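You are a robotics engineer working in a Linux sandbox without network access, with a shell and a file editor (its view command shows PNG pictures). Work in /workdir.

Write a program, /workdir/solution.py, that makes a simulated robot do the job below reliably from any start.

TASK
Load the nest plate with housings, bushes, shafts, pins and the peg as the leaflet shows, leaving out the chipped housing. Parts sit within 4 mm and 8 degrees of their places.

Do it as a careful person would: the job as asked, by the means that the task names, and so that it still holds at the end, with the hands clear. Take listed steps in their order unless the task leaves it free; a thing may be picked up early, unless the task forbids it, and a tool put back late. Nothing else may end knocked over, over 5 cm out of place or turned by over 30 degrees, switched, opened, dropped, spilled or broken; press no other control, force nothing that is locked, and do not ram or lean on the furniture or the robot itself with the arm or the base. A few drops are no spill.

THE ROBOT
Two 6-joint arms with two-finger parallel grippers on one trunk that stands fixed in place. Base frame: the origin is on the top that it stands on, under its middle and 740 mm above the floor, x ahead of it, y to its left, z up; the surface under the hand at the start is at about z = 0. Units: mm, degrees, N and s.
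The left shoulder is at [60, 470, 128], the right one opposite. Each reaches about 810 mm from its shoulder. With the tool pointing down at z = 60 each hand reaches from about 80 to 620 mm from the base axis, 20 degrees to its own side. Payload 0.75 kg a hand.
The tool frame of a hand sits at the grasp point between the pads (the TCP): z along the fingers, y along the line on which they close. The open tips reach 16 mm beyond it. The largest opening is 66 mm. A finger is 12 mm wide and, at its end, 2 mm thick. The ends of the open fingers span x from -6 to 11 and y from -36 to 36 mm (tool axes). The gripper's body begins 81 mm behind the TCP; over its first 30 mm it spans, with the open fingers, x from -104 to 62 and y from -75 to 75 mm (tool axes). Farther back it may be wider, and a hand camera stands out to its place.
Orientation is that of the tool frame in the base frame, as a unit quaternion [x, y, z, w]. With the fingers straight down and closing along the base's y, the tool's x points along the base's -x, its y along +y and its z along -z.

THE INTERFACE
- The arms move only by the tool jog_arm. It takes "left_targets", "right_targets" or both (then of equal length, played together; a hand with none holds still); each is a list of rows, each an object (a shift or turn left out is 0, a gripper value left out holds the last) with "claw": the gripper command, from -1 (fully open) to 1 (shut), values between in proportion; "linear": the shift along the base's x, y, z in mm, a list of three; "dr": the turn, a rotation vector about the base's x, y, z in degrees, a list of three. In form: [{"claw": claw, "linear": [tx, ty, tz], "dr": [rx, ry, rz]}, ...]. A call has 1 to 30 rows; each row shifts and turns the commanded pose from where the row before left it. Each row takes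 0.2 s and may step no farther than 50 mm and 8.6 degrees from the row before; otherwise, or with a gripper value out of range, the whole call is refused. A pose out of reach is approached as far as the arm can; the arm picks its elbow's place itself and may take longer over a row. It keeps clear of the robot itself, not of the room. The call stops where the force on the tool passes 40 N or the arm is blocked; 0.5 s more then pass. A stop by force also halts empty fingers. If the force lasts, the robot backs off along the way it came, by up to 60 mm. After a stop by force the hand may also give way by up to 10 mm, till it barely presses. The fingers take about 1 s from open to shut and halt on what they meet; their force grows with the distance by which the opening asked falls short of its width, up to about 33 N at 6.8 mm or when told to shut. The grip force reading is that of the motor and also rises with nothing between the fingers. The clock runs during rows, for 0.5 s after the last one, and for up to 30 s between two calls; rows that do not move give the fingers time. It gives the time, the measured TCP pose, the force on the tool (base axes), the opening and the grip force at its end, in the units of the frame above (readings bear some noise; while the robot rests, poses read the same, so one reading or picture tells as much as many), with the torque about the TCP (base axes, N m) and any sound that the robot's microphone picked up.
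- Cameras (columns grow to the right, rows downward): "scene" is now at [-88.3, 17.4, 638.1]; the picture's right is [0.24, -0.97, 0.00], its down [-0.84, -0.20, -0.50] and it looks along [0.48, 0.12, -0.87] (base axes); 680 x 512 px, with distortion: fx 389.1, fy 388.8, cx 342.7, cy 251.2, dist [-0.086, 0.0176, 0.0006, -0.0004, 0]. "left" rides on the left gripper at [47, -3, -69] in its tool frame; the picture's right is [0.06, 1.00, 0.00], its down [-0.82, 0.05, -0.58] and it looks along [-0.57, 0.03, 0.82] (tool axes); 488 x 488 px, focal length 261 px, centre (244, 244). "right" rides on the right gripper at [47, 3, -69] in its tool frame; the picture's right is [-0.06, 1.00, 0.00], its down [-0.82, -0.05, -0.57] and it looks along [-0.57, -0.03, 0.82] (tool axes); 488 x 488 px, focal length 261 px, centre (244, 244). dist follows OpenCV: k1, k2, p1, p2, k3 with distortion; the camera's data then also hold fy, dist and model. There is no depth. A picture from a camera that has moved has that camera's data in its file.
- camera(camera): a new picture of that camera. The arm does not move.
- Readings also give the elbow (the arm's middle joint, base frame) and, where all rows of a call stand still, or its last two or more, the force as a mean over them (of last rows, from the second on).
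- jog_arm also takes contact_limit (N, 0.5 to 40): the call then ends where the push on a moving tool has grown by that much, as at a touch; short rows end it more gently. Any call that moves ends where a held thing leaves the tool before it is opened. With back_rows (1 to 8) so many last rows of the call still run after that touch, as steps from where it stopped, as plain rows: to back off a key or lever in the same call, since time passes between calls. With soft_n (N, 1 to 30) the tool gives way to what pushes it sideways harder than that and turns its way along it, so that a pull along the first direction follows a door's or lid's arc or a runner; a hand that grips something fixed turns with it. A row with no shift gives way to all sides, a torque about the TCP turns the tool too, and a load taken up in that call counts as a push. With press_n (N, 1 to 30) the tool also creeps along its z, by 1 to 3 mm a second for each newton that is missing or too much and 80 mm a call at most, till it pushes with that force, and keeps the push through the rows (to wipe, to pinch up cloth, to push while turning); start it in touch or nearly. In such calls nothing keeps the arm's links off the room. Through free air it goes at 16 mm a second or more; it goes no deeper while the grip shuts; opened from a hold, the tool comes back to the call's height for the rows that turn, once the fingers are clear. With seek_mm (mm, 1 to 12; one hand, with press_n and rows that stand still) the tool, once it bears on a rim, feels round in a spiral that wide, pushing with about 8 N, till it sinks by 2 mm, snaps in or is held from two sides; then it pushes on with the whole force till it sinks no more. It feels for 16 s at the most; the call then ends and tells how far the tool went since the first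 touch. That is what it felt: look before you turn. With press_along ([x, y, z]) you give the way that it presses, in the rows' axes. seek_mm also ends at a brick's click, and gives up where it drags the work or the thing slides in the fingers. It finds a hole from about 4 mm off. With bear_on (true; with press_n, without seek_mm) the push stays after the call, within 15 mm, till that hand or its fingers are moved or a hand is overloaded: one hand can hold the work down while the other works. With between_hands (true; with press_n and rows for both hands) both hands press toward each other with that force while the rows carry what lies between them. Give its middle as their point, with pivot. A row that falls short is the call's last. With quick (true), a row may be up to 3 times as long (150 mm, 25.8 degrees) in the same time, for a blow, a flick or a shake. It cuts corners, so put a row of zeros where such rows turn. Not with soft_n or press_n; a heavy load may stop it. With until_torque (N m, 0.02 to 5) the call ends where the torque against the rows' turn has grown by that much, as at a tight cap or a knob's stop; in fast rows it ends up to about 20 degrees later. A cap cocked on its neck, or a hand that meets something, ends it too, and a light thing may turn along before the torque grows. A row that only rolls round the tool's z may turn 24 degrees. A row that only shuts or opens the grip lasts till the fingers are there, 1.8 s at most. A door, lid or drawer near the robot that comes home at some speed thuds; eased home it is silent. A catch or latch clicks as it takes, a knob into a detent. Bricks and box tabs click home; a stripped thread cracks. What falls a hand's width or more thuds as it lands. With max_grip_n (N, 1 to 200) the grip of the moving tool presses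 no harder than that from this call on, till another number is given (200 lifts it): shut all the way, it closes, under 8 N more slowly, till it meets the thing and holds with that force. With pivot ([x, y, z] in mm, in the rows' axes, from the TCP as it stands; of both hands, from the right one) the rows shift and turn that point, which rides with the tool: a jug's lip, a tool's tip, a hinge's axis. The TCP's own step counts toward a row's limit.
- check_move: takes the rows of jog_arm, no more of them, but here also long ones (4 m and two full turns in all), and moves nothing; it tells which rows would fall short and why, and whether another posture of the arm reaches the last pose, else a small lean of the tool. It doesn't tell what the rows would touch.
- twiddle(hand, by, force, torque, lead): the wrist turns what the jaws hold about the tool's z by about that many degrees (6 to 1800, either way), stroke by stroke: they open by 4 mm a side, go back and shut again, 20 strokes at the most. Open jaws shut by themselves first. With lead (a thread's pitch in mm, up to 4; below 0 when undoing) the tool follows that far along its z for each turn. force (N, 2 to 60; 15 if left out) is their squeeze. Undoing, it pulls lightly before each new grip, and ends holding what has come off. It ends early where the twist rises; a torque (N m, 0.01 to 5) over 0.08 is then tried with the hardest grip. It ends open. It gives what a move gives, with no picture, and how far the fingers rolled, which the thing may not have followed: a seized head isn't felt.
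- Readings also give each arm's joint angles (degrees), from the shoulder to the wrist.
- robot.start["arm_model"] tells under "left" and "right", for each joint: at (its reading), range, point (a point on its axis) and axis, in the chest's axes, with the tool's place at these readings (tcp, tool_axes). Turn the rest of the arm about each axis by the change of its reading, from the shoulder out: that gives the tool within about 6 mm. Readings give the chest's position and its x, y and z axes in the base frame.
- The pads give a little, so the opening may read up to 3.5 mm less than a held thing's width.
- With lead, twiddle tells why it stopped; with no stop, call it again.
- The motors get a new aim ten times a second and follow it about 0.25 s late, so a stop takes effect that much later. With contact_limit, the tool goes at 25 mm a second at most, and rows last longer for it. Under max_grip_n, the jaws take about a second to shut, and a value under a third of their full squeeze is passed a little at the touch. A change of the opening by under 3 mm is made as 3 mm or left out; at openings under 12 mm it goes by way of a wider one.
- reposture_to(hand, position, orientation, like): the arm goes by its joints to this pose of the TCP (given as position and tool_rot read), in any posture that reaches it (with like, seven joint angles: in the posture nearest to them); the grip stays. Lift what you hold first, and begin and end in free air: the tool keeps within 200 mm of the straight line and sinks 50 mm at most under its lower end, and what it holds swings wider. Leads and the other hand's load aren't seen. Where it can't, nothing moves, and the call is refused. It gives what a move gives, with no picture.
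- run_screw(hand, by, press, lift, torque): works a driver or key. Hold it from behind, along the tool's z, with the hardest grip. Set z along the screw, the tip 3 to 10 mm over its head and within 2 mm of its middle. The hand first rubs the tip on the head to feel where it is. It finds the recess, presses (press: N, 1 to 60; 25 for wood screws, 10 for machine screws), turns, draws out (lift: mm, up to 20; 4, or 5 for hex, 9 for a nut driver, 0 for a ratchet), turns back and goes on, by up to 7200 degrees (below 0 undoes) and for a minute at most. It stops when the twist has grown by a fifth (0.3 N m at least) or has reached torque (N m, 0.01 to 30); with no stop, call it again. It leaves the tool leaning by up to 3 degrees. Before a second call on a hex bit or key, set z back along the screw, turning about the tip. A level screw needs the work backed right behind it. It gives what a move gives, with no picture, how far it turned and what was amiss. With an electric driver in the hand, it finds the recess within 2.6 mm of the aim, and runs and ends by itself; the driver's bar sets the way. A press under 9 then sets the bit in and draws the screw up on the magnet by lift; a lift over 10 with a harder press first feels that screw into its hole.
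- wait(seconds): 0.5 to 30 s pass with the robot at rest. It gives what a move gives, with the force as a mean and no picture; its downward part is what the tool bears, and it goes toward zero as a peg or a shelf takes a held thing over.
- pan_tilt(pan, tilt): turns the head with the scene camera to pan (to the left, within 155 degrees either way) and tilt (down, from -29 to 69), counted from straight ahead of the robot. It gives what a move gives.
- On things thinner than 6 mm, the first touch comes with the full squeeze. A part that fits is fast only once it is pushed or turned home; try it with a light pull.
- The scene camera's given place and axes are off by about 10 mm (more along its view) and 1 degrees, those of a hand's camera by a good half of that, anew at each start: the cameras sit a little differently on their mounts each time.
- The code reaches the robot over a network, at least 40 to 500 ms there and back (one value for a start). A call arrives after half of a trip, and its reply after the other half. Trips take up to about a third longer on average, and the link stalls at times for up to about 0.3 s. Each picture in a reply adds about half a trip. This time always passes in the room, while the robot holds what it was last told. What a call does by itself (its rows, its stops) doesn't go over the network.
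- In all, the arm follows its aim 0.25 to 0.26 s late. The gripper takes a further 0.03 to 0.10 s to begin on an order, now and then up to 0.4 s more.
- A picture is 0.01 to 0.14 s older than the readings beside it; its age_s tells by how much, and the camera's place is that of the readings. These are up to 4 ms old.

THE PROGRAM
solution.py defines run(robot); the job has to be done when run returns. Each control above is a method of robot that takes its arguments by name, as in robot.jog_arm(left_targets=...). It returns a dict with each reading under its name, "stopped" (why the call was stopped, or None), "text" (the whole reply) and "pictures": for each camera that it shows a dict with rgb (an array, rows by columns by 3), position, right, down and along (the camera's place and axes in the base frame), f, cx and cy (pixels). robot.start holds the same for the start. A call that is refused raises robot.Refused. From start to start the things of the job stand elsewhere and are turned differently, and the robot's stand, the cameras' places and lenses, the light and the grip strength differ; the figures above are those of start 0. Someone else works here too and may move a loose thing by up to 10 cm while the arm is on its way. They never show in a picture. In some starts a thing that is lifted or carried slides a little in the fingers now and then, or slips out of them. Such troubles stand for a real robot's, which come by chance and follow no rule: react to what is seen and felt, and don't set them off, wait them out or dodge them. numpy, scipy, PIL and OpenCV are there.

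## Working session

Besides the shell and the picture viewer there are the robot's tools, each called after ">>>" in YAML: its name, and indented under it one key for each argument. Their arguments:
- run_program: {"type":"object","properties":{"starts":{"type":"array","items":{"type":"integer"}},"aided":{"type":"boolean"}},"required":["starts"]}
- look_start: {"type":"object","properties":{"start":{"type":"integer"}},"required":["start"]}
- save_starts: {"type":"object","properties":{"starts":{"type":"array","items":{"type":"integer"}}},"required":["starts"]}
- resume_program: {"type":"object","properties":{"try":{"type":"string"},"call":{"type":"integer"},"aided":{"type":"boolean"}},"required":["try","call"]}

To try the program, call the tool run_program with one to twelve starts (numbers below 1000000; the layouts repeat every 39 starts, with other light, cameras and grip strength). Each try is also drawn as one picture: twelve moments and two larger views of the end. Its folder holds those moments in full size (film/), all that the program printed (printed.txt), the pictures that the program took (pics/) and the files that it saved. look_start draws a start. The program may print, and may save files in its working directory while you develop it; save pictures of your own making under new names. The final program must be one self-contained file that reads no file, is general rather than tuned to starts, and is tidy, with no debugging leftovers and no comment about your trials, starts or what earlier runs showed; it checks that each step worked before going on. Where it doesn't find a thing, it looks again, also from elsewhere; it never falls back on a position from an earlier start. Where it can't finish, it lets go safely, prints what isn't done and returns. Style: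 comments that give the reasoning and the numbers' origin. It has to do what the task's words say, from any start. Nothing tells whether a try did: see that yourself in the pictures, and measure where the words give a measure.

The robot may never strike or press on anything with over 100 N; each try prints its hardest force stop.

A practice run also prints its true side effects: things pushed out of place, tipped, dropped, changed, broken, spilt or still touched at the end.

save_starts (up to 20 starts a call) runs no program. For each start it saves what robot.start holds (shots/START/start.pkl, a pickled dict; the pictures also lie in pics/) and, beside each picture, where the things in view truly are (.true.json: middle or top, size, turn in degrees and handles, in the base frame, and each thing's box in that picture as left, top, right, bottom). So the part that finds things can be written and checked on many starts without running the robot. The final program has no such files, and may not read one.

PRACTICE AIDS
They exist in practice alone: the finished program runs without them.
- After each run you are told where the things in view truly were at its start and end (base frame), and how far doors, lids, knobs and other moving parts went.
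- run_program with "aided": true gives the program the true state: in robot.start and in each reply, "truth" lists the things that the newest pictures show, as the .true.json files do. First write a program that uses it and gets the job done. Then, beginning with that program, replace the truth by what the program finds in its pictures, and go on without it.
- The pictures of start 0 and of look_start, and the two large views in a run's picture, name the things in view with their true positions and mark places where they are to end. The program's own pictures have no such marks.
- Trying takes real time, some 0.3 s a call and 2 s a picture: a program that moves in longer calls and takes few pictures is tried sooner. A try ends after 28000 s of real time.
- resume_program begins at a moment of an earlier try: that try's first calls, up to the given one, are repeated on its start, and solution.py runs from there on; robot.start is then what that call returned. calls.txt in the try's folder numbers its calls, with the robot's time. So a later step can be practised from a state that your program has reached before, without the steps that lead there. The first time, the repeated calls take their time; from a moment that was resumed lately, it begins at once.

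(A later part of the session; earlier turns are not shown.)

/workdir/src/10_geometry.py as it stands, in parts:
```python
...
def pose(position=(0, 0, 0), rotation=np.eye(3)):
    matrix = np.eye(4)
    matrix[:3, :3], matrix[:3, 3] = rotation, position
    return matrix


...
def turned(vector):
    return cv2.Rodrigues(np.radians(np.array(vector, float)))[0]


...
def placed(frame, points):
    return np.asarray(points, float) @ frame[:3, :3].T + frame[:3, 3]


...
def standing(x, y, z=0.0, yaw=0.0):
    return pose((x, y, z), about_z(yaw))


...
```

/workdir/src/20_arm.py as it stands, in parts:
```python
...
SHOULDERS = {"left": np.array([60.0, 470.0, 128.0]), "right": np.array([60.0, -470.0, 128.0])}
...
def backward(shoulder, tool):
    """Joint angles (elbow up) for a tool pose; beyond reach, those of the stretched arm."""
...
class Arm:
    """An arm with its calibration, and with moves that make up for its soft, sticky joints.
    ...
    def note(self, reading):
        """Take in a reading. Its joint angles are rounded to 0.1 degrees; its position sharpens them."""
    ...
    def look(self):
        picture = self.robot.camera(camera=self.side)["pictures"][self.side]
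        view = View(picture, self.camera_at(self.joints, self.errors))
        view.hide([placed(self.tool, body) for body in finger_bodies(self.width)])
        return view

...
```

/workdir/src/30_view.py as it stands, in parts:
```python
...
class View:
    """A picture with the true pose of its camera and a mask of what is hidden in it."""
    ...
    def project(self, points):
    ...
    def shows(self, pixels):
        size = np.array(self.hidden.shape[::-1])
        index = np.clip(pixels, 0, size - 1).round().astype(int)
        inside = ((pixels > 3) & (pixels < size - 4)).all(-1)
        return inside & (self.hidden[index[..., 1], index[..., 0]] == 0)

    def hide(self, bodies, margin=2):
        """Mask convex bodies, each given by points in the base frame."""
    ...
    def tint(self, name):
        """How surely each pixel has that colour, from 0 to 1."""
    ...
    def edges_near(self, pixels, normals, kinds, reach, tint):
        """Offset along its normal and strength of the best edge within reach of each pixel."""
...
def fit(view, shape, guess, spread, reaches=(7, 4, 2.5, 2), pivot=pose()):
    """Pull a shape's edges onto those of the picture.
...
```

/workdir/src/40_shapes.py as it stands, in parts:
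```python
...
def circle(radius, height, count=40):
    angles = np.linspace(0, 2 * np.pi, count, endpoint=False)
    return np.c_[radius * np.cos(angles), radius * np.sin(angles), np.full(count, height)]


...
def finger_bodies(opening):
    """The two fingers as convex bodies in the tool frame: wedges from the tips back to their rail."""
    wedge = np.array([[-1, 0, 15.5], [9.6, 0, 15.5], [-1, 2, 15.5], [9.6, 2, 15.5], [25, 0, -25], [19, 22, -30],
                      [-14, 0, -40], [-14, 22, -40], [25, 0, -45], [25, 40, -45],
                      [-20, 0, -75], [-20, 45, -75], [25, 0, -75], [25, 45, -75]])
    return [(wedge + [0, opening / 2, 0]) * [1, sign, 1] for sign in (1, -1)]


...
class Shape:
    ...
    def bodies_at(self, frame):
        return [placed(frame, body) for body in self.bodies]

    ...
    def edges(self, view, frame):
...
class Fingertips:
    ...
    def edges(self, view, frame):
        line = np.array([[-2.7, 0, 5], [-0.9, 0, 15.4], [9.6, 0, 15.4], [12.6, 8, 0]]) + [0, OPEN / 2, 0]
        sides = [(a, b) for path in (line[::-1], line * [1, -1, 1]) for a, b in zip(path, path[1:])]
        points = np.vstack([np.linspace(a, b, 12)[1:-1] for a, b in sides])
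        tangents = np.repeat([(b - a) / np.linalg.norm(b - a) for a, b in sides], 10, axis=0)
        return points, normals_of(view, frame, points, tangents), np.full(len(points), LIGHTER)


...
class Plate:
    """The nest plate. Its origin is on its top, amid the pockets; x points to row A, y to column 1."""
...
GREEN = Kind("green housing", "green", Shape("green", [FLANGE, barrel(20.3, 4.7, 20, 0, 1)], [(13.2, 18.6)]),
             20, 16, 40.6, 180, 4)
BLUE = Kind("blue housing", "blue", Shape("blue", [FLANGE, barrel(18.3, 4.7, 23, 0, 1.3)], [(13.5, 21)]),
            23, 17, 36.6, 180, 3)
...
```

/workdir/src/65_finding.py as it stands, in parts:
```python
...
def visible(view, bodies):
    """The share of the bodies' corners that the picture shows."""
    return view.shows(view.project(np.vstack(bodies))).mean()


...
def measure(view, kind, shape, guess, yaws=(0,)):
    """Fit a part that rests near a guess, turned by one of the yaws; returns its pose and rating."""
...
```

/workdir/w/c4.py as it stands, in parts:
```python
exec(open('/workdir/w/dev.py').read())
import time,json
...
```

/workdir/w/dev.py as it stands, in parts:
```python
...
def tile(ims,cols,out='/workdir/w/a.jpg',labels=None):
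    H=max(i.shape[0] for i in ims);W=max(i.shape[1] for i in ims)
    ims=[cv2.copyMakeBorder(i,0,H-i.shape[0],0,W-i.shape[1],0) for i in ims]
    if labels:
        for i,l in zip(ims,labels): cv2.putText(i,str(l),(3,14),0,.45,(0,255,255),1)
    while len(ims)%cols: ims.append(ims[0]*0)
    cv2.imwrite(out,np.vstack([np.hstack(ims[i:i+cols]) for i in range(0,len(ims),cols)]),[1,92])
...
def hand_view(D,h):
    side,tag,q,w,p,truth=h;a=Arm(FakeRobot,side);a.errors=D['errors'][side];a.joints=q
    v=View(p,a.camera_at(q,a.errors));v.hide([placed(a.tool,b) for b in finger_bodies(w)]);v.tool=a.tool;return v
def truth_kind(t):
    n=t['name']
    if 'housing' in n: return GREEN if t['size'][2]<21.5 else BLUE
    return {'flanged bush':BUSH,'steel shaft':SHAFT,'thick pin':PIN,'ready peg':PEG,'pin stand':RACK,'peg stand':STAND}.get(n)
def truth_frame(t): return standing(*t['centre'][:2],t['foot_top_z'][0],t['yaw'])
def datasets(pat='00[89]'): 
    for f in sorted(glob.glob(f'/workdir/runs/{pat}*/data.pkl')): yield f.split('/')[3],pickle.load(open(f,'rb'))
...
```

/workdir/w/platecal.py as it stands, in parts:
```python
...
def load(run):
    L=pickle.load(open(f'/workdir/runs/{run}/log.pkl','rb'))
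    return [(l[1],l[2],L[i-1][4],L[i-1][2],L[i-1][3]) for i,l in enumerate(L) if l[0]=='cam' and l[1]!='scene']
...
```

```bash
cd /workdir && cut -c1-170 runs/009_start3/printed.txt | sed -n '1,40p;200,330p'
```

```text
[4] leaflet [564.  28.] 8.00 0.79
[28] calibrated [328.   82.7] 0.64 [('l', 1), ('l', 1), ('l', 1), ('l', 1), ('l', 1), ('l', 0), ('r', 1), ('r', 1), ('r', 1), ('r', 1), ('r', 1), ('r', 0)]
[28] leaflet [564.   33.2] 8.64 0.79
[34] green housing left [466.7 390.3] -> A1
[36] corners [np.True_, np.True_, np.True_, np.True_]
[36]   plan 6.37 [419.4 -10.6  23.4 -12.   -0. ] [436.3 -43.9  36.   29.5   0. ]
[38]   close look [-0.5  0.2  0.8] 0.97
[39]   descend 1 [-0.1 -0.9 -0.5]
[40]   grasp miss [0.6 0.6 0.3]
[41]   width 39.20
[45]   held [-0.1  0.1 -1.  -0.  -0.3  0.5] 0.90 126
[45]   seat [-0.6 -0.5  0.4] 1.00 86
[47]   held [-0.1  0.2  0.3  0.  -0.3 -0.2] 0.81 126
[47]   seat [0.1 0.  0.4] 1.00 59
[49]   held [ 0.3 -0.2 -0.8 -0.1 -1.2  0.1] 0.90 125
[49]   seat [0.2 0.  0. ] 0.98 50
[52]   descend 3 [0.2 0.1 2.9]
[53]   inserted [ 0.4 -0.7  2.1] short 3.12
[57]   confirm [ 1.3 -0.1  2.4 -0.5  0.3 -0.4] 0.96 140
[57] green housing left [445.3 301.8] -> B2
[59] corners [np.True_, np.True_, np.True_, np.False_]
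Looking again: a chipped housing stays where it is.
[59] green housing left [ 87.2 161.4] -> B2
[61] corners [np.True_, np.True_, np.True_, np.True_]
[61]   plan 6.30 [314.1 -84.8  22.2   4.6  -0. ] [452.4 -60.   36.  -14.3   0. ]
[63]   close look [0.3 0.  1. ] 0.93
[64]   descend 1 [ 0.8 -0.5 -0.7]
[65]   grasp miss [0.6 0.9 0.2]
[66]   width 39.80
[70]   held [ 0.6 -0.  -1.9 -0.  -1.  -0.3] 0.91 123
[70]   seat [0.2 0.7 0.8] 0.98 87
[72]   held [-0.1  0.1  0.2 -0.1  0.1  0.4] 0.93 122
[72]   seat [-0.1  0.   0.2] 0.93 86
[74]   held [ 0.1 -0.3 -0.3 -0.1 -0.2  0.1] 0.91 122
[74]   seat [ 0.2  0.2 -0.5] 0.95 84
[78]   descend 3 [-0.5 -0.2  2. ]
[79]   inserted [ 0.7 -0.9  2.3] short 3.31
[83]   confirm [-0.4  1.6  2.7  0.1  0.4  0.7] 0.85 138
[83] green housing left [472.6 185.5] -> A3
[85] corners [np.True_, np.True_, np.True_, np.True_]
[568]   inserted [ 7.7 12.9 27.7] short 28.69
[570]   held [ 3.3  0.1  2.9 -0.1  6.4  0.6] 0.90 77
[570]   host [-0.1 -0.  -0.4] 0.75 51
[572]   held [ 0.3  0.  -0.5 -0.  -0.2  0. ] 0.91 77
[572]   host [0.4 0.4 0.1] 0.73 74
[575]   descend 3 [0.4 0.4 4.4]
[576]   inserted [-0.9  1.1  2.3] short 3.33
[580]   confirm [-3.   3.2  0.8  1.   1.3 -0. ] 0.90 71
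[580] shaft right [ 298.9 -190.6] -> [190.   0.]
[582]   plan 0.00 [369.4  49.5  62.8  -4.5  -0. ] [491.9  74.5  56.    0.5   0. ]
[584]   close look [ 0.2 -0.1 -0.3] 0.93
[585]   descend 1 [-0.2 -0.1 -2.6]
[586]   grasp miss [ 0.3 -0.1  0.5]
[587]   width 14.80
[591]   held [-1.  -0.   0.8 -0.1 -0.3 -0.1] 1.00 47
[593]   held [-0.4 -0.1  0.5 -0.   0.3 -0.1] 1.00 47
[595]   descend 1 [-0.3 -0.4  1. ]
[596]   inserted [-0.2 -0.7 -0.3] short 0.65
[600]   confirm [-0.3 -0.5 -0.2 -0.   0.3  0. ] 1.00 54
[600] shaft left [189.9  -0.6] -> A1
[603]   plan 0.03 [490.3 -74.5  53.8   0.   -0. ] [439.3 -44.1  71.5  -0.3   0. ]
[605]   close look [ 0.4 -0.2  0.2] 1.00
[606]   descend 1 [ 0.6  0.5 -1.7]
[607]   grasp miss [-1.3 -1.1 -0.4]
[608]   width 14.80
[612]   held [-1.3  0.4  1.3  0.1  1.3  0. ] 0.88 41
[612]   host [-2.2  1.5  0.4] 0.85 66
[614]   held [-0.6  0.   0.8  0.1  0.5 -0.1] 0.98 42
[614]   host [0.3 0.3 0.1] 0.88 57
[616]   held [ 0.2 -0.2  0.5  0.7  4.9 -0.6] 0.75 48
[616]   host [ 0.2 -0.3  0.2] 0.84 45
[620]   descend 3 [-1.  -0.9  2. ]
[621]   inserted [ 7.8 -6.5 19.9] short 20.90
[623]   held [-1.2  0.4 -3.4 -0.6  6.6  1.4] 0.92 52
[623]   host [-0.3 -0.1  0.1] 0.71 59
[625]   held [ 0.5 -0.1 -0.5 -0.1 -0.3  0.5] 0.88 52
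[625]   host [ 0.4 -0.6  0.4] 0.56 62
[626]   descend 1 [ 0.1 -0.5 -1.4]
[627]   inserted [1.8 0.2 0.7] short 1.73
[631]   confirm [ 2.6  1.7 -2.1  0.7 -0.8 -0. ] 0.75 61
[631] pin left [166.3  63.2] -> B1
[633]   plan 0.03 [424.8 -75.3  48.9   0.3   0. ] [381.  -53.4  61.7   9.    0. ]
[635]   close look [ 0.1 -1.   0.6] 0.44
[637]   descend 2 [ 0.1 -1.4  3.2]
[638]   grasp miss [0.7 1.5 0.3]
[639]   width 23.60
[643]   held [ 2.4 -0.3 -2.  -0.2 -3.   0.2] 0.93 81
[643]   host [0.3 0.1 1.7] 0.98 85
[645]   held [-0.1 -0.   0.2 -0.   0.1 -0.1] 0.93 81
[645]   host [-0.1  0.1  1.1] 0.91 93
[647]   held [ 0.1  0.1  0.  -0.   0.1 -0.1] 0.93 82
[647]   host [-0.   0.2 -0. ] 0.97 91
[651]   descend 3 [-0.7 -1.1  1.2]
[652]   inserted [-0.2 -0.1  3. ] short 3.96
[656]   confirm [ 1.3  2.7  6.3  0.1  0.2 -0. ] 0.70 97
[656] pin right [ 224.3 -245. ] -> B3
[659]   plan 0.68 [283.3  53.6  46.6  -8.6   0. ] [524.7  64.2  62.   -3.6   0. ]
[661]   close look [-0.8 -0.3  2.1] 0.81
[662]   descend 1 [1.3 0.5 0.8]
[663]   grasp miss [ 0.5 -0.8  0. ]
[664]   width 23.80
[668]   held [ 0.4 -0.1 -0.5 -0.1 -0.1  0. ] 0.87 87
[668]   host [-0.5 -2.4  1.9] 0.94 96
[670]   held [-0.  0.  0.  0.  0. -0.] 0.95 87
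[670]   host [-0.1 -0.   0.2] 0.95 100
[672]   held [-0.  -0.   0.1 -0.   0.   0. ] 0.92 87
[672]   host [ 0.1 -0.4  0.1] 0.97 94
[674]   descend 2 [-0.2 -0.5  1.2]
[675]   inserted [-0.9  0.2  0.1] short 1.14
[679]   confirm [-0.6  2.5  3.1 -0.1 -1.1 -0. ] 0.75 102
[679] pin right [ 453.3 -109.8] -> A2
[681]   plan 6.22 [535.   42.7  50.6   2.3  30. ] [633.5  60.6  64.    0.   30. ]
[683]   close look [-0.1 -0.1 -0. ] 0.87
[684]   descend 1 [-0.4  1.2 -0.8]
[685]   grasp miss [1.1 0.3 1.1]
[686]   width 23.80
[690]   held [ 0.2 -0.1 -0.7 -0.1  0.3  0.8] 0.98 101
[690]   host [ 0.5 -1.3  1.4] 0.92 106
[692]   held [ 0.  -0.  -0.1 -0.  -0.   0.1] 0.97 102
[692]   host [-0.9 -0.9  1.1] 0.86 113
[694]   held [ 0.  -0.  -0.   0.  -0.  -0.1] 0.91 102
[694]   host [-0.5 -0.7  0.7] 0.86 104
[696]   descend 2 [ 0.6 -0.   3.5]
[697]   inserted [-0.2  0.8  3.2] short 4.22
[701]   confirm [-1.6  1.6 -0.9  0.5  1.3  0. ] 0.83 132
[701] peg right [ 138.1 -184.7] -> READY
[703]   plan 0.06 [300.   74.8  36.    0.2  -0. ] [508.4  51.5  47.6  -5.9   0. ]
[705]   close look [-0.1  0.2 -0.9] 1.00
[706]   descend 1 [-0.9 -0.4 -0.8]
[707]   grasp miss [ 0.2 -0.4 -0.6]
[708]   width 20.40
[712]   held [ 0.1 -0.   0.7  0.3 -0.   0.1] 1.00 39
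[712]   seat [-0.1 -1.  -0.5] 0.81 80
[714]   held [ 0.  -0.   0.1  0.1 -0.2  0.1] 0.97 39
[714]   seat [ 0.1 -0.1  0.2] 0.82 62
[716]   held [ 0.1  0.1 -0.4  0.1  0.4  0. ] 1.00 39
[716]   seat [-0.1 -0.2  0.1] 0.81 42
[720]   descend 3 [0.8 0.5 4. ]
[721]   inserted [-1.  -0.3  4.8] short 5.79
[725]   confirm [-0.3  1.1  6.7 -0.2 -0.1  0. ] 1.00 49
```

View /workdir/runs/009_start3/film.png

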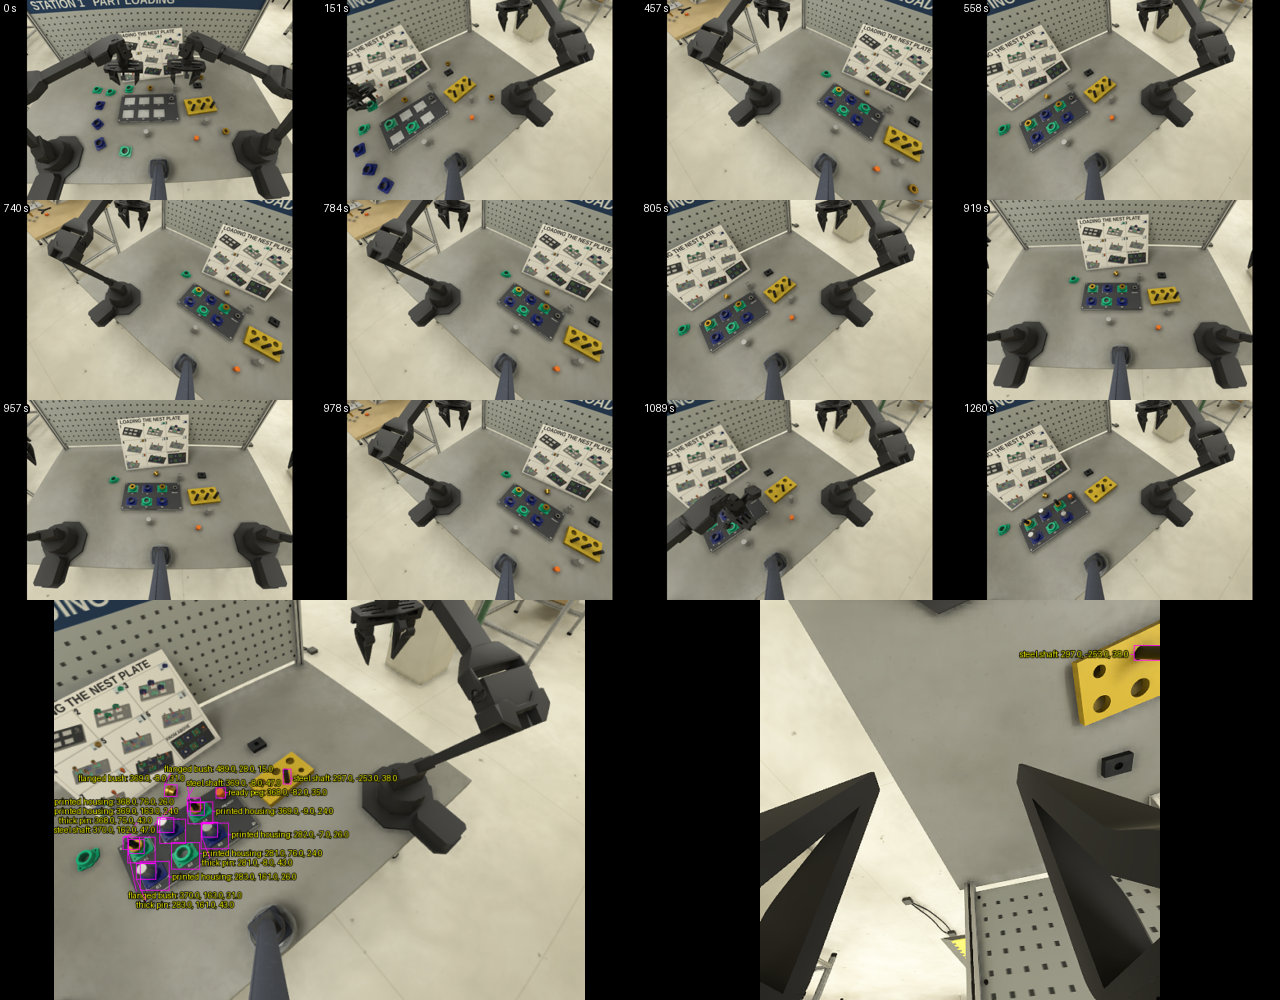

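```bash
cd /workdir
cat > w/recs.py <<'E'
exec(open('/workdir/w/dev.py').read())
class Rec:
    def __init__(s,name):
        s.dir=glob.glob(f'/workdir/runs/{name}*')[0]
        s.start,s.log,views=pickle.load(open(s.dir+'/rec.pkl','rb'))[:3]
        s.views={v[0]:v for v in views}
    def pic(s,n):
        p=list(s.log[n-1][2]['pictures'].values())[0]
        return dict(p,rgb=cv2.imdecode(p['rgb'],1))
    def view(s,n):
        _,side,frame,tool,w=s.views[n][:5]
        v=View(s.pic(n),frame);v.hide([placed(tool,b) for b in finger_bodies(w)]);v.tool=tool;v.side=side;v.width=w
        return v
def crop(v,centre,half=60,size=400,raw=False):
    u=v.project(np.array(centre,float)); 
    M=np.array([[size/2/half,0,size/2-u[0]*size/2/half],[0,size/2/half,size/2-u[1]*size/2/half]])
    if v.rgb.shape[0]==v.rgb.shape[1]: M=np.array([[-1,0,size],[0,-1,size]])@np.vstack([M,[0,0,1]])
    im=cv2.warpAffine(np.clip(v.rgb[...,::-1]*1.2,0,255).astype(np.uint8),M,(size,size),flags=cv2.INTER_CUBIC)
    return im,M
def overlay(im,M,v,shape,frame,col=(0,0,255)):
    P,N,K=shape.edges(v,frame); uv=v.project(placed(frame,P)); ok=v.shows(uv)
    for u,o in zip(uv@M[:,:2].T+M[:,2],ok): cv2.circle(im,tuple(u.round().astype(int).tolist()),1,col if o else (255,255,0),-1)
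    return im
E
cat > w/t1.py <<'E'
exec(open('/workdir/w/recs.py').read())
R=Rec('009')
A3=np.array([372,-3,40.]);A1=np.array([370,168.5,40.])
ims=[];L=[]
for n,c in ((300,A3),(308,A3),(559,A3),(563,A3),(570,A3),(580,A3),(277,A1),(612,A1),(616,A1)):
    v=R.view(n);ims.append(crop(v,c,70,420)[0]);L.append(n)
tile(ims,3,labels=L)
E
python3 w/t1.py
```

```text
(no output)
```

View /workdir/w/a.jpg

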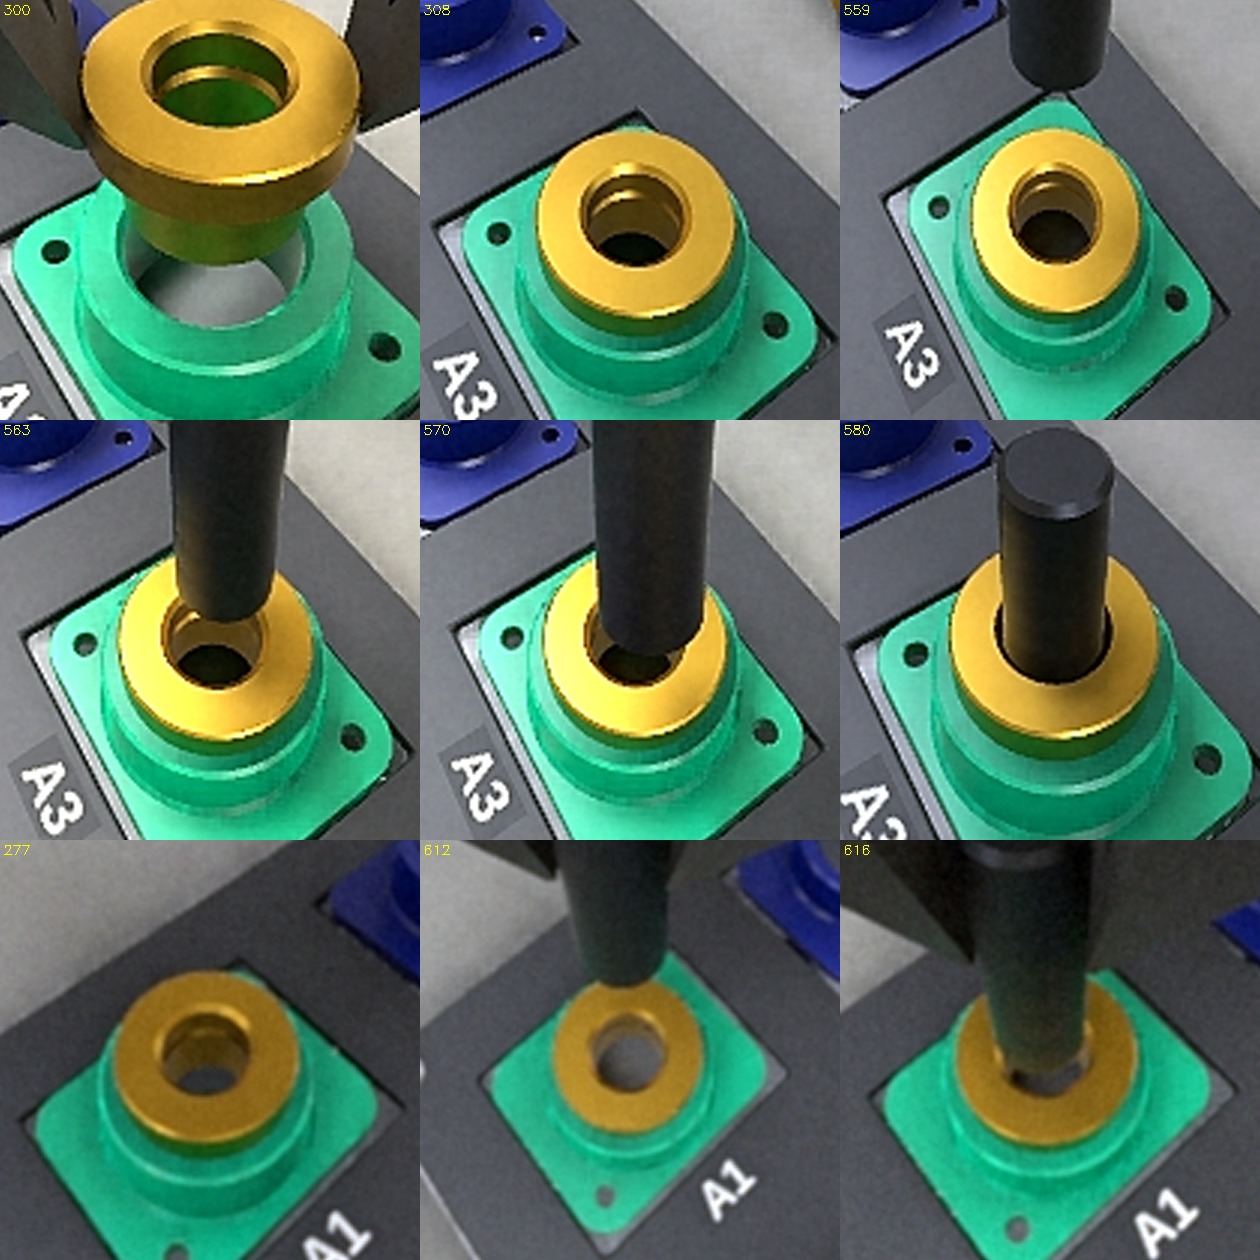

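```bash
cd /workdir && ls shots/3 shots/3/pics; python3 -c "
import json,glob
f=sorted(glob.glob('shots/3/pics/*scene.true.json'))[0]
d=json.load(open(f))
seen=set()
for t in (d if isinstance(d,list) else d['things']):
    k=(t['name'],round(t['size'][2]))
    if k in seen: continue
    seen.add(k);print(t)
"; ls runs/009_start3/pics | head -5; ls runs/009_start3/film; tail -3 runs/009_start3/calls.txt | cut -c1-300
cat > w/t1.py <<'E'
exec(open('/workdir/w/recs.py').read())
R=Rec('009')
S=np.array([372,-76,30.]);B1=np.array([286,168,45.])
ims=[];L=[]
for n,c in ((712,S),(716,S),(725,S),(643,B1),(647,B1),(656,B1),(45,[370,168,15]),(49,[370,168,15]),(57,[370,168,15])):
    v=R.view(n);ims.append(crop(v,c,85,420)[0]);L.append(n)
tile(ims,3,labels=L)
E
python3 w/t1.py
```

```text
shots/3:
pics
start.pkl

shots/3/pics:
000_left.json
000_left.png
000_left.true.json
000_right.json
000_right.png
000_right.true.json
000_scene.json
000_scene.png
000_scene.true.json
{'name': 'printed housing', 'centre': [469.0, 387.0, 10.0], 'size': [58.0, 48.0, 20.0], 'yaw': -98.0, 'tilt': 0, 'foot_top_z': [0.0, 20.0], 'box': [167, 221, 194, 241]}
{'name': 'printed housing', 'centre': [231.0, 326.0, 12.0], 'size': [58.0, 48.0, 23.0], 'yaw': 50.0, 'tilt': 0, 'foot_top_z': [0.0, 23.0], 'box': [165, 303, 198, 334]}
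{'name': 'flanged bush', 'centre': [465.0, 44.0, 11.0], 'size': [34.0, 34.0, 22.0], 'yaw': -46.0, 'tilt': 0, 'foot_top_z': [0.0, 22.0], 'box': [308, 218, 322, 233]}
{'name': 'steel shaft', 'centre': [294.0, -195.0, 38.0], 'size': [16.0, 16.0, 66.0], 'yaw': -83.0, 'tilt': 0, 'foot_top_z': [5.0, 71.0], 'box': [420, 266, 433, 285]}
{'name': 'thick pin', 'centre': [163.0, 57.0, 29.0], 'size': [25.0, 25.0, 57.0], 'yaw': -107.0, 'tilt': 0, 'foot_top_z': [0.0, 57.0], 'box': [298, 330, 314, 353]}
{'name': 'ready peg', 'centre': [132.0, -186.0, 17.0], 'size': [22.0, 22.0, 34.0], 'yaw': -5.0, 'tilt': 0, 'foot_top_z': [0.0, 34.0], 'box': [427, 347, 441, 361]}
000_left.json
000_left.png
000_right.json
000_right.png
000_scene.json
00_0s.png
01_151s.png
02_457s.png
03_558s.png
04_740s.png
05_784s.png
06_805s.png
07_919s.png
08_957s.png
09_978s.png
10_1089s.png
11_1260s.png
724 1255.1 s jog_arm
725 1255.2 s camera
726 1259.8 s jog_arm
```

View /workdir/w/a.jpg

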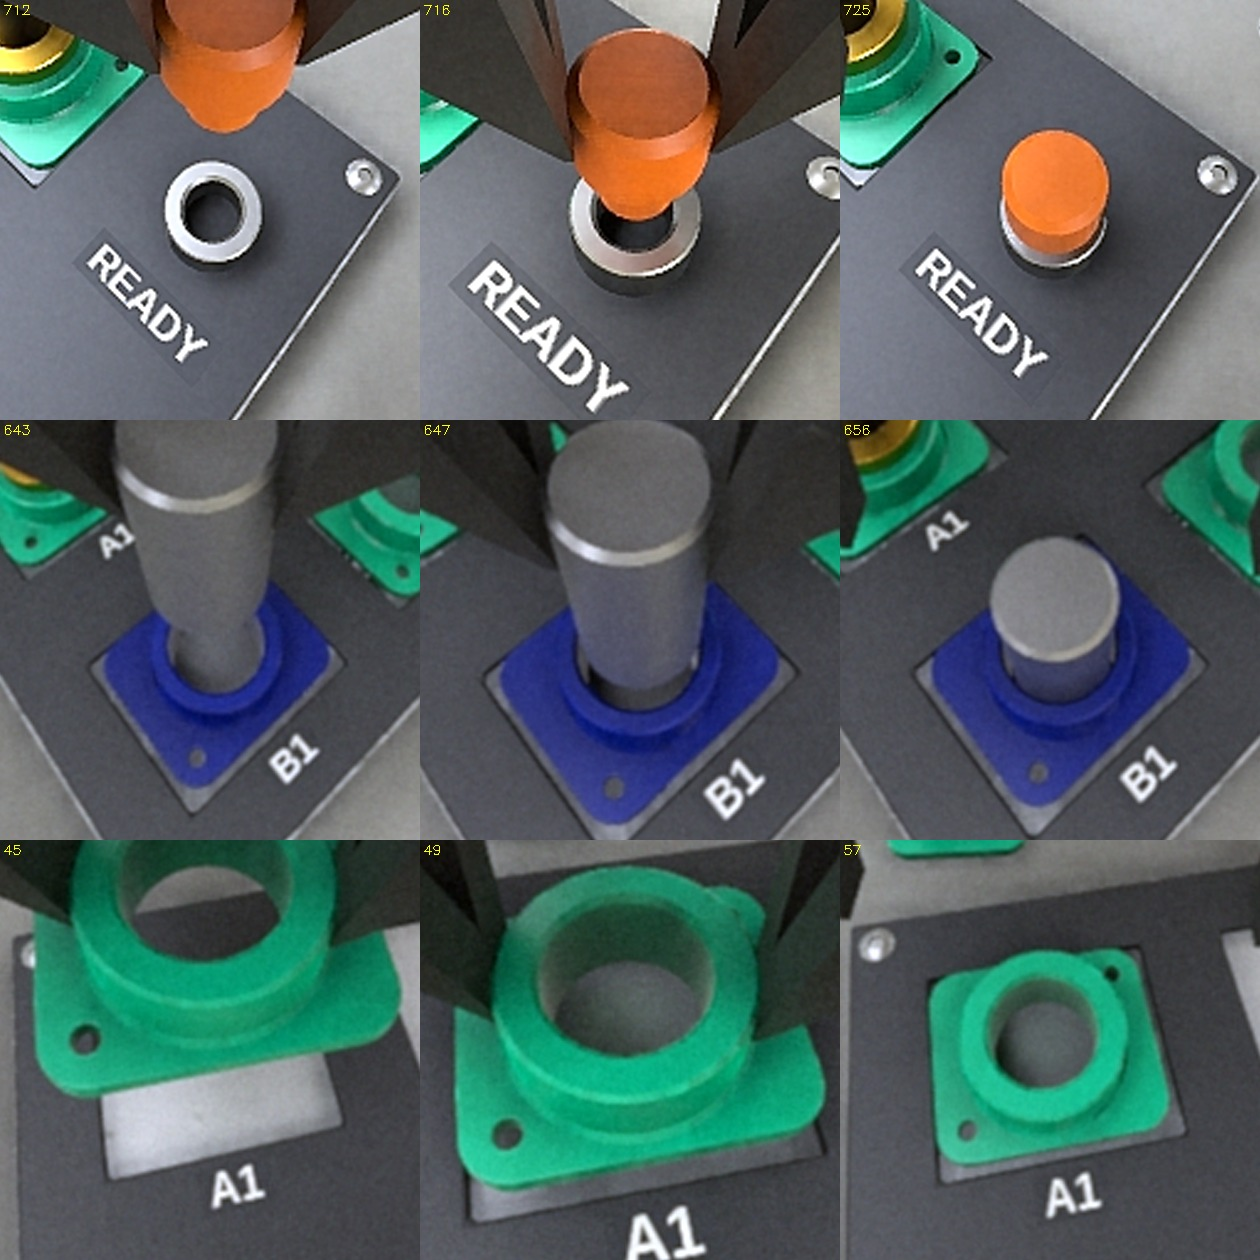

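```bash
cd /workdir && cat > w/t2.py <<'E'
exec(open('/workdir/w/recs.py').read())
def joint(views,shape,frame,yaw=True,scale=True,swell=True):
    x=np.zeros(6)
    def fr(x): 
        f=frame@standing(x[0],x[1],x[2],x[3]*yaw); f=f.copy(); f[:3,:3]*=1+x[4]*scale/100; return f
    for reach in (5,3,2,2):
        obs=[]
        for v in views:
            f=fr(x);g=f.copy();g[:3,:3]/=1+x[4]*scale/100
            P,N,K=shape.edges(v,g);uv=v.project(placed(f,P));ok=v.shows(uv)&v.shows(uv+2*N)&v.shows(uv-2*N)
            if ok.sum()<20: continue
            P,N,K,uv=P[ok],N[ok],K[ok],uv[ok]
            o,s=v.edges_near(uv,N,K,reach,v.tint(shape.tint) if shape.tint else None);g=s>2.5
            obs.append((v,P[g],N[g],(uv+N*o[:,None])[g]))
        def res(x): return np.concatenate([((v.project(placed(fr(x),P))-F)*N).sum(1)+x[5]*swell for v,P,N,F in obs]+[x*1e-3])
        s=least_squares(res,x,loss='cauchy',f_scale=.7);x=s.x
    return x,len(obs),np.median(abs(s.fun))
for name,D in datasets('008'):
    print(name,D['plate'][:3,3])
    for side in ('left','right'):
        hs=[h for h in D['hand'] if h[0]==side];V=[hand_view(D,h) for h in hs]
        truth={tuple(t['centre']):t for h in hs for t in h[5]}
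        PV=[v for v in V if fit(v,Plate(),D['plate'],[3,3,3,.5,.5,.5]).support>.75]
        print(' ',side,'plate',*joint(PV,Plate(),D['plate']))
        for t in truth.values():
            k=truth_kind(t)
            if k not in (GREEN,BLUE): continue
            f=truth_frame(t);use=[];fs=[]
            for v in V:
                if np.linalg.norm(v.eye-f[:3,3])<420 and visible(v,k.shape.bodies_at(f))>.95:
                    g,r=measure(v,k,k.shape,f)
                    if r>.7: use.append(v);fs.append(g)
            if len(use)>=4: print('    ',k.name,*joint(use,k.shape,fs[0]@standing(0,0,-fs[0][2,3])))
E
python3 w/t2.py 2>&1 | head -70
```

```text
008_start1 [327.26 -20.13  15.  ]
  left plate [ 0.06  0.    0.11  0.   -0.08 -0.01] 7 0.19184606134966598
  right plate [-0.02 -0.02  0.13 -0.   -0.11 -0.05] 7 0.13048292802958267
008_start11 [ 320.93 -125.67   15.  ]
  left plate [-0.01  0.21  0.27 -0.01 -0.18 -0.14] 7 0.1663503144072338
  right plate [-0.07  0.12 -0.02  0.03  0.07 -0.2 ] 7 0.22178296990351345
008_start19 [327.92 176.54  15.  ]
  left plate [-0.   -0.07  0.11 -0.01 -0.1  -0.2 ] 7 0.2096717159530183
  right plate [-0.16 -0.29  0.41  0.01 -0.18 -0.09] 7 0.16374208959005304
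008_start2 [276.12 223.    15.  ]
  left plate [-0.05  0.06  0.21 -0.06 -0.08 -0.1 ] 6 0.19211538311316922
  right plate [-0.01 -0.19  0.27 -0.01 -0.1  -0.09] 6 0.14279341181289779
008_start28 [323.17 -25.55  15.  ]
  left plate [ 0.09 -0.04  0.02 -0.01 -0.05 -0.03] 7 0.2420804459877006
  right plate [-0.06  0.05  0.03  0.01 -0.03 -0.24] 7 0.20848185472089198
008_start34 [327.61 -20.68  15.  ]
  left plate [-0.11  0.06  0.2   0.02 -0.08 -0.15] 7 0.20378897584691735
  right plate [-0.08 -0.08  0.27 -0.05 -0.09 -0.13] 7 0.2591196610791361
```

```bash
cd /workdir && sed -i 's/f=truth_frame(t);use=\[\];fs=\[\]/f=truth_frame(t);use=[];fs=[]/; s/<420 and visible(v,k.shape.bodies_at(f))>.95/<520 and visible(v,k.shape.bodies_at(f))>.9/; s/len(use)>=4/len(use)>=3/; s/if r>.7/if r>.6/' w/t2.py && sed -i "s/^        print(' ',side,'plate'.*//; s/^        PV=.*//" w/t2.py && sed -i 's/truth={tuple(t\[.centre.\]):t for h in hs for t in h\[5\]}/truth={tuple(t["centre"]):t for s in D["scene"] for t in s[1]}/' w/t2.py && python3 w/t2.py 2>&1 | head -70
```

```text
008_start1 [327.26 -20.13  15.  ]
008_start11 [ 320.93 -125.67   15.  ]
     green housing [ 1.29 -0.06 -0.16 -0.07 -0.53 -0.12] 4 0.49209030370526163
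     blue housing [ 0.41 -0.79 -1.65 -0.15  1.3  -0.28] 3 0.24244455316385613
     green housing [-3.73 -2.93  3.68 -0.08 -5.42  0.77] 4 0.5119435189909629
     blue housing [-2.64  0.74 -0.69  0.05  3.95 -0.88] 3 0.14721388447953532
008_start19 [327.92 176.54  15.  ]
     blue housing [ 0.85 -1.9  -0.88  0.09  0.74 -0.28] 3 0.21754223702370645
     green housing [ 0.66  0.83  0.64  1.71 -2.11  0.43] 3 0.4255934937211851
     blue housing [ 4.66 -5.7   3.    0.19  1.94 -0.64] 4 0.27734420150117195
     green housing [-3.96  0.31 -1.62  0.01  3.23 -0.26] 3 0.20776280975007905
008_start2 [276.12 223.    15.  ]
     blue housing [ 3.12  0.15 -2.01 -1.38  4.45 -0.75] 3 0.28950965715251786
008_start28 [323.17 -25.55  15.  ]
     green housing [-0.39  0.9  -0.98  0.3   1.87 -0.35] 5 0.30171733287895414
008_start34 [327.61 -20.68  15.  ]
     blue housing [ 0.46 -0.19 -0.37  0.05 -0.64  0.23] 3 0.24487826405132612
     blue housing [ 0.11 -0.34 -1.93 -0.33  3.64 -0.72] 5 0.22185512653291828
     blue housing [ 0.04  0.1  -1.81  0.13  3.75 -0.57] 3 0.15589528164511135
```

```bash
cd /workdir && ls start0/pics pics | head -30; python3 -c "
import cv2
im=cv2.imread('start0/pics/000_scene.png');print(im.shape)
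"; cat start0/pics/000_scene.json | head -c 600
```

```text
pics:

start0/pics:
000_left.json
000_left.png
000_right.json
000_right.png
000_scene.json
000_scene.png
(512, 680, 3)
{"position": [-88.3, 17.4, 638.1], "right": [0.2353, -0.9719, 0.0], "down": [-0.8444, -0.2044, -0.4951], "along": [0.4813, 0.1165, -0.8688], "f": 389.1, "cx": 342.7, "cy": 251.2, "fy": 388.8, "dist": [-0.086, 0.0176, 0.0006, -0.0004, 0], "model": "radial", "age_s": 0.028}
```

View /workdir/start0/pics/000_scene.png

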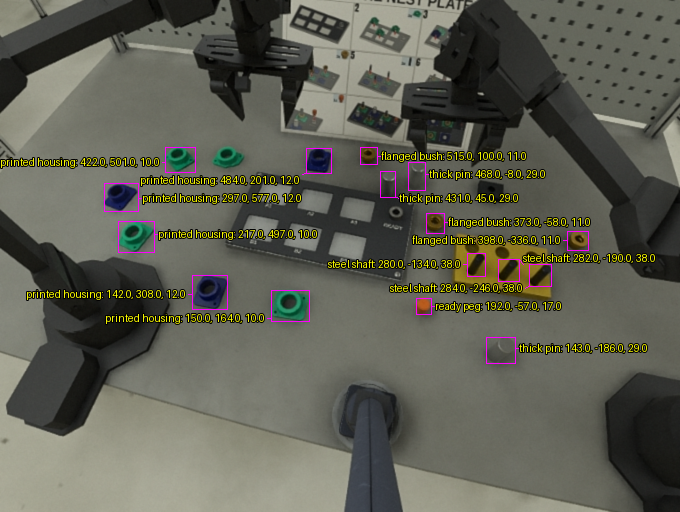

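```bash
cd /workdir && cat > w/t3.py <<'E'
exec(open('/workdir/w/recs.py').read())
R=Rec('009')
def q(r,side):
    a=Arm(FakeRobot,side);a.note(r);return a.joints
def show(a,b,side):
    cmd=None;prev=None
    for n in range(1,b+1):
        name,k,r=R.log[n-1]
        if name=='reposture_to' and k['hand']==side: cmd=pose(k['position'],Rotation.from_quat(k['orientation']).as_matrix())
        if name=='jog_arm' and side+'_targets' in k:
            for row in k[side+'_targets']:
                cmd=pose(cmd[:3,3]+row.get('linear',[0,0,0]),turned(row.get('dr',[0,0,0]))@cmd[:3,:3])
        if side+'_position' in r:
            j=q(r,side)
            if n>=a: print(n,name[:3],len(k.get(side+'_targets',[])),f"{r['t']:.1f}",'lag',j-backward(SHOULDERS[side],cmd),'dq',j-prev,'pos',np.array(r[side+'_position']),np.array(r[side+'_wrist_force']))
            prev=j
show(46,56,'left');print();show(713,724,'right');print();show(644,655,'left')
E
python3 w/t3.py
```

```text
46 jog 6 85.0 lag [-0.33  0.45  0.01  0.27  0.12  0.41] dq [ 0.03  3.23  4.38  0.01 -7.58 -0.8 ] pos [370.  159.6  70.5] [ 0.8 -1.1  1.9]
48 jog 5 86.9 lag [-0.18  0.24  0.2   0.04  0.08  0.11] dq [ 0.31  1.54  1.59 -0.5  -2.83  0.1 ] pos [370.3 161.   51.3] [-0.4  0.4  0.7]
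50 jog 4 88.6 lag [-0.18  0.31  0.15  0.04  0.24  0.11] dq [-0.    0.72  0.59 -0.   -1.27  0.  ] pos [370.3 161.2  43.2] [-0.3 -1.   2.1]
51 jog 4 90.0 lag [-0.18  0.57  0.17 -0.01  0.3   0.11] dq [ 0.    0.25  0.02  0.   -0.01  0.  ] pos [370.  161.5  41.1] [-0.7  1.4  1.9]
52 jog 4 91.5 lag [-0.19  0.69  0.16 -0.01  0.25  0.11] dq [-0.01  0.12 -0.01 -0.   -0.31  0.  ] pos [370.7 160.8  40.2] [-0.3 -0.3  0.4]
53 jog 4 92.9 lag [-0.19 -0.03  0.04 -0.05  0.43  0.11] dq [ 0.    0.07  0.2   0.   -0.59  0.  ] pos [371.3 160.4  38.8] [-1.8  0.4 11.6]
54 jog 2 94.2 lag [-0.4   0.2   0.08 -0.26 -0.06  0.21] dq [-0.22  0.24  0.04 -0.21 -0.49  0.1 ] pos [370.5 158.1  36.8] [-1.7 -1.2  8.1]
55 jog 6 96.0 lag [-0.11  1.84  0.95  0.15 -0.33  0.14] dq [ 0.29 -1.79 -2.01  0.2   3.79 -0.3 ] pos [372.8 159.   59.8] [-0.6  0.3 -3.1]
56 jog 6 97.9 lag [-0.05  1.65  1.21 -0.02 -0.22  0.19] dq [ 0.07 -3.59 -4.95 -0.07  8.66 -0.2 ] pos [371.5 159.2 111.6] [ 0.6  0.2 -2.9]

713 jog 5 1239.9 lag [ 0.34  1.1  -1.15 -0.22  0.76 -0.23] dq [-0.09  1.03  4.45  0.3  -5.37  0.  ] pos [376.7 -83.8  95.8] [-0.5  1.6  0.5]
715 jog 5 1241.8 lag [ 0.39  0.75 -0.62 -0.35  0.31 -0.25] dq [-0.01  0.59  2.96 -0.   -3.53 -0.1 ] pos [375.8 -85.1  75.4] [0.2 0.6 1.2]
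717 jog 4 1243.5 lag [ 0.37  1.02 -0.93 -0.11  0.88 -0.25] dq [-0.03  0.59  0.58  0.03 -0.71  0.  ] pos [375.3 -85.8  67.3] [-1.5 -0.5  0.5]
718 jog 4 1244.9 lag [ 0.32  1.09 -0.91 -0.03  0.94 -0.25] dq [-0.04  0.07  0.02  0.08 -0.07  0.  ] pos [375.4 -85.9  66.6] [-1.8 -1.9  2.4]
719 jog 4 1246.4 lag [ 0.34  1.09 -0.4  -0.02  0.43 -0.25] dq [ 0.02  0.    0.51  0.01 -0.7   0.  ] pos [375.2 -85.8  64. ] [0.  1.6 2.8]
720 jog 4 1247.8 lag [ 0.34  1.11 -0.42 -0.08  0.74 -0.25] dq [-0.    0.01 -0.01 -0.   -0.02  0.  ] pos [375.3 -85.7  63.9] [-4.2 -4.7  0.1]
721 jog 7 1249.9 lag [ 0.34  0.68 -1.52  0.06  1.93 -0.25] dq [-0.01  0.65  0.74  0.1  -1.29  0.  ] pos [375.1 -85.5  54.4] [-3.3 -1.  11.8]
722 jog 2 1251.6 lag [ 0.33  1.19 -1.46  0.05  1.14 -0.35] dq [-0.01  0.51  0.06 -0.   -0.79 -0.1 ] pos [376.3 -84.2  49.6] [0.8 1.1 1.3]
723 jog 6 1253.4 lag [ 0.32  2.48 -0.42  0.05  0.62 -0.88] dq [-0.01 -1.1  -3.01 -0.    4.39  0.  ] pos [376.8 -83.8  74.6] [ 0.  -0.9 -1.6]
724 jog 5 1255.1 lag [ 0.31  2.85 -0.66  0.05  0.63 -0.74] dq [-0.  -1.  -4.9 -0.   6.1  0.2] pos [377.5 -83.  108.8] [ 0.  -0.1 -2.4]

644 jog 5 1137.1 lag [-0.23  0.3   0.92  0.05 -0.13 -0.07] dq [ 0.57  3.94 -0.3  -0.92 -1.22  0.8 ] pos [285.2 155.3 117.6] [-3.   3.2 -1.6]
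646 jog 5 1139.0 lag [ 0.31  0.5  -0.13 -0.08  0.23  0.4 ] dq [-0.23  1.51  1.91  0.09 -2.9   0.  ] pos [284.  155.2  97.9] [ 1.  -0.5  1.7]
648 jog 4 1140.7 lag [ 0.31  0.32  0.16 -0.21 -0.11  0.4 ] dq [-0.    0.38  0.93 -0.   -1.37  0.  ] pos [283.7 155.8  90.8] [ 0.8 -0.8  0.9]
649 jog 4 1142.1 lag [ 0.27  0.36  0.24 -0.27 -0.15  0.44] dq [-0.04  0.04  0.07  0.03 -0.04  0.  ] pos [283.5 155.9  90.1] [ 0.6 -0.4  1.1]
650 jog 4 1143.6 lag [ 0.27  0.4   0.26 -0.39 -0.02  0.48] dq [-0.    0.04  0.03 -0.   -0.05  0.  ] pos [283.4 156.   89.8] [-0.4  0.1  0.2]
651 jog 4 1145.0 lag [0.22 0.39 0.3  0.08 0.01 0.22] dq [-0.04 -0.    0.03  0.58 -0.04 -0.3 ] pos [284.6 156.9  89.5] [-1.5  1.5  0.3]
652 jog 9 1147.5 lag [ 0.11  0.08 -0.35  0.2   0.83 -0.06] dq [-0.11  1.91  1.96 -0.2  -3.86  0.2 ] pos [284.1 156.   67.1] [-0.8  1.3 11.2]
653 jog 2 1148.7 lag [ 0.09  0.42 -0.08  0.18  0.34 -0.06] dq [-0.02  0.34  0.27 -0.01 -0.49  0.  ] pos [283.8 156.1  63.6] [ 0.6 -0.5  2.3]
654 jog 6 1150.5 lag [ 0.08  1.68  0.63  0.13  0.13 -0.06] dq [-0.01 -1.73 -2.57 -0.05  4.68  0.  ] pos [283.4 155.6  87.6] [ 0.8 -0.1 -2.4]
655 jog 5 1152.2 lag [ 0.09  1.67  0.79  0.13 -0.09 -0.06] dq [ 0.   -1.59 -2.49  0.    4.11  0.  ] pos [283.1 155.4 110.7] [-0.5 -1.2 -2.1]
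```

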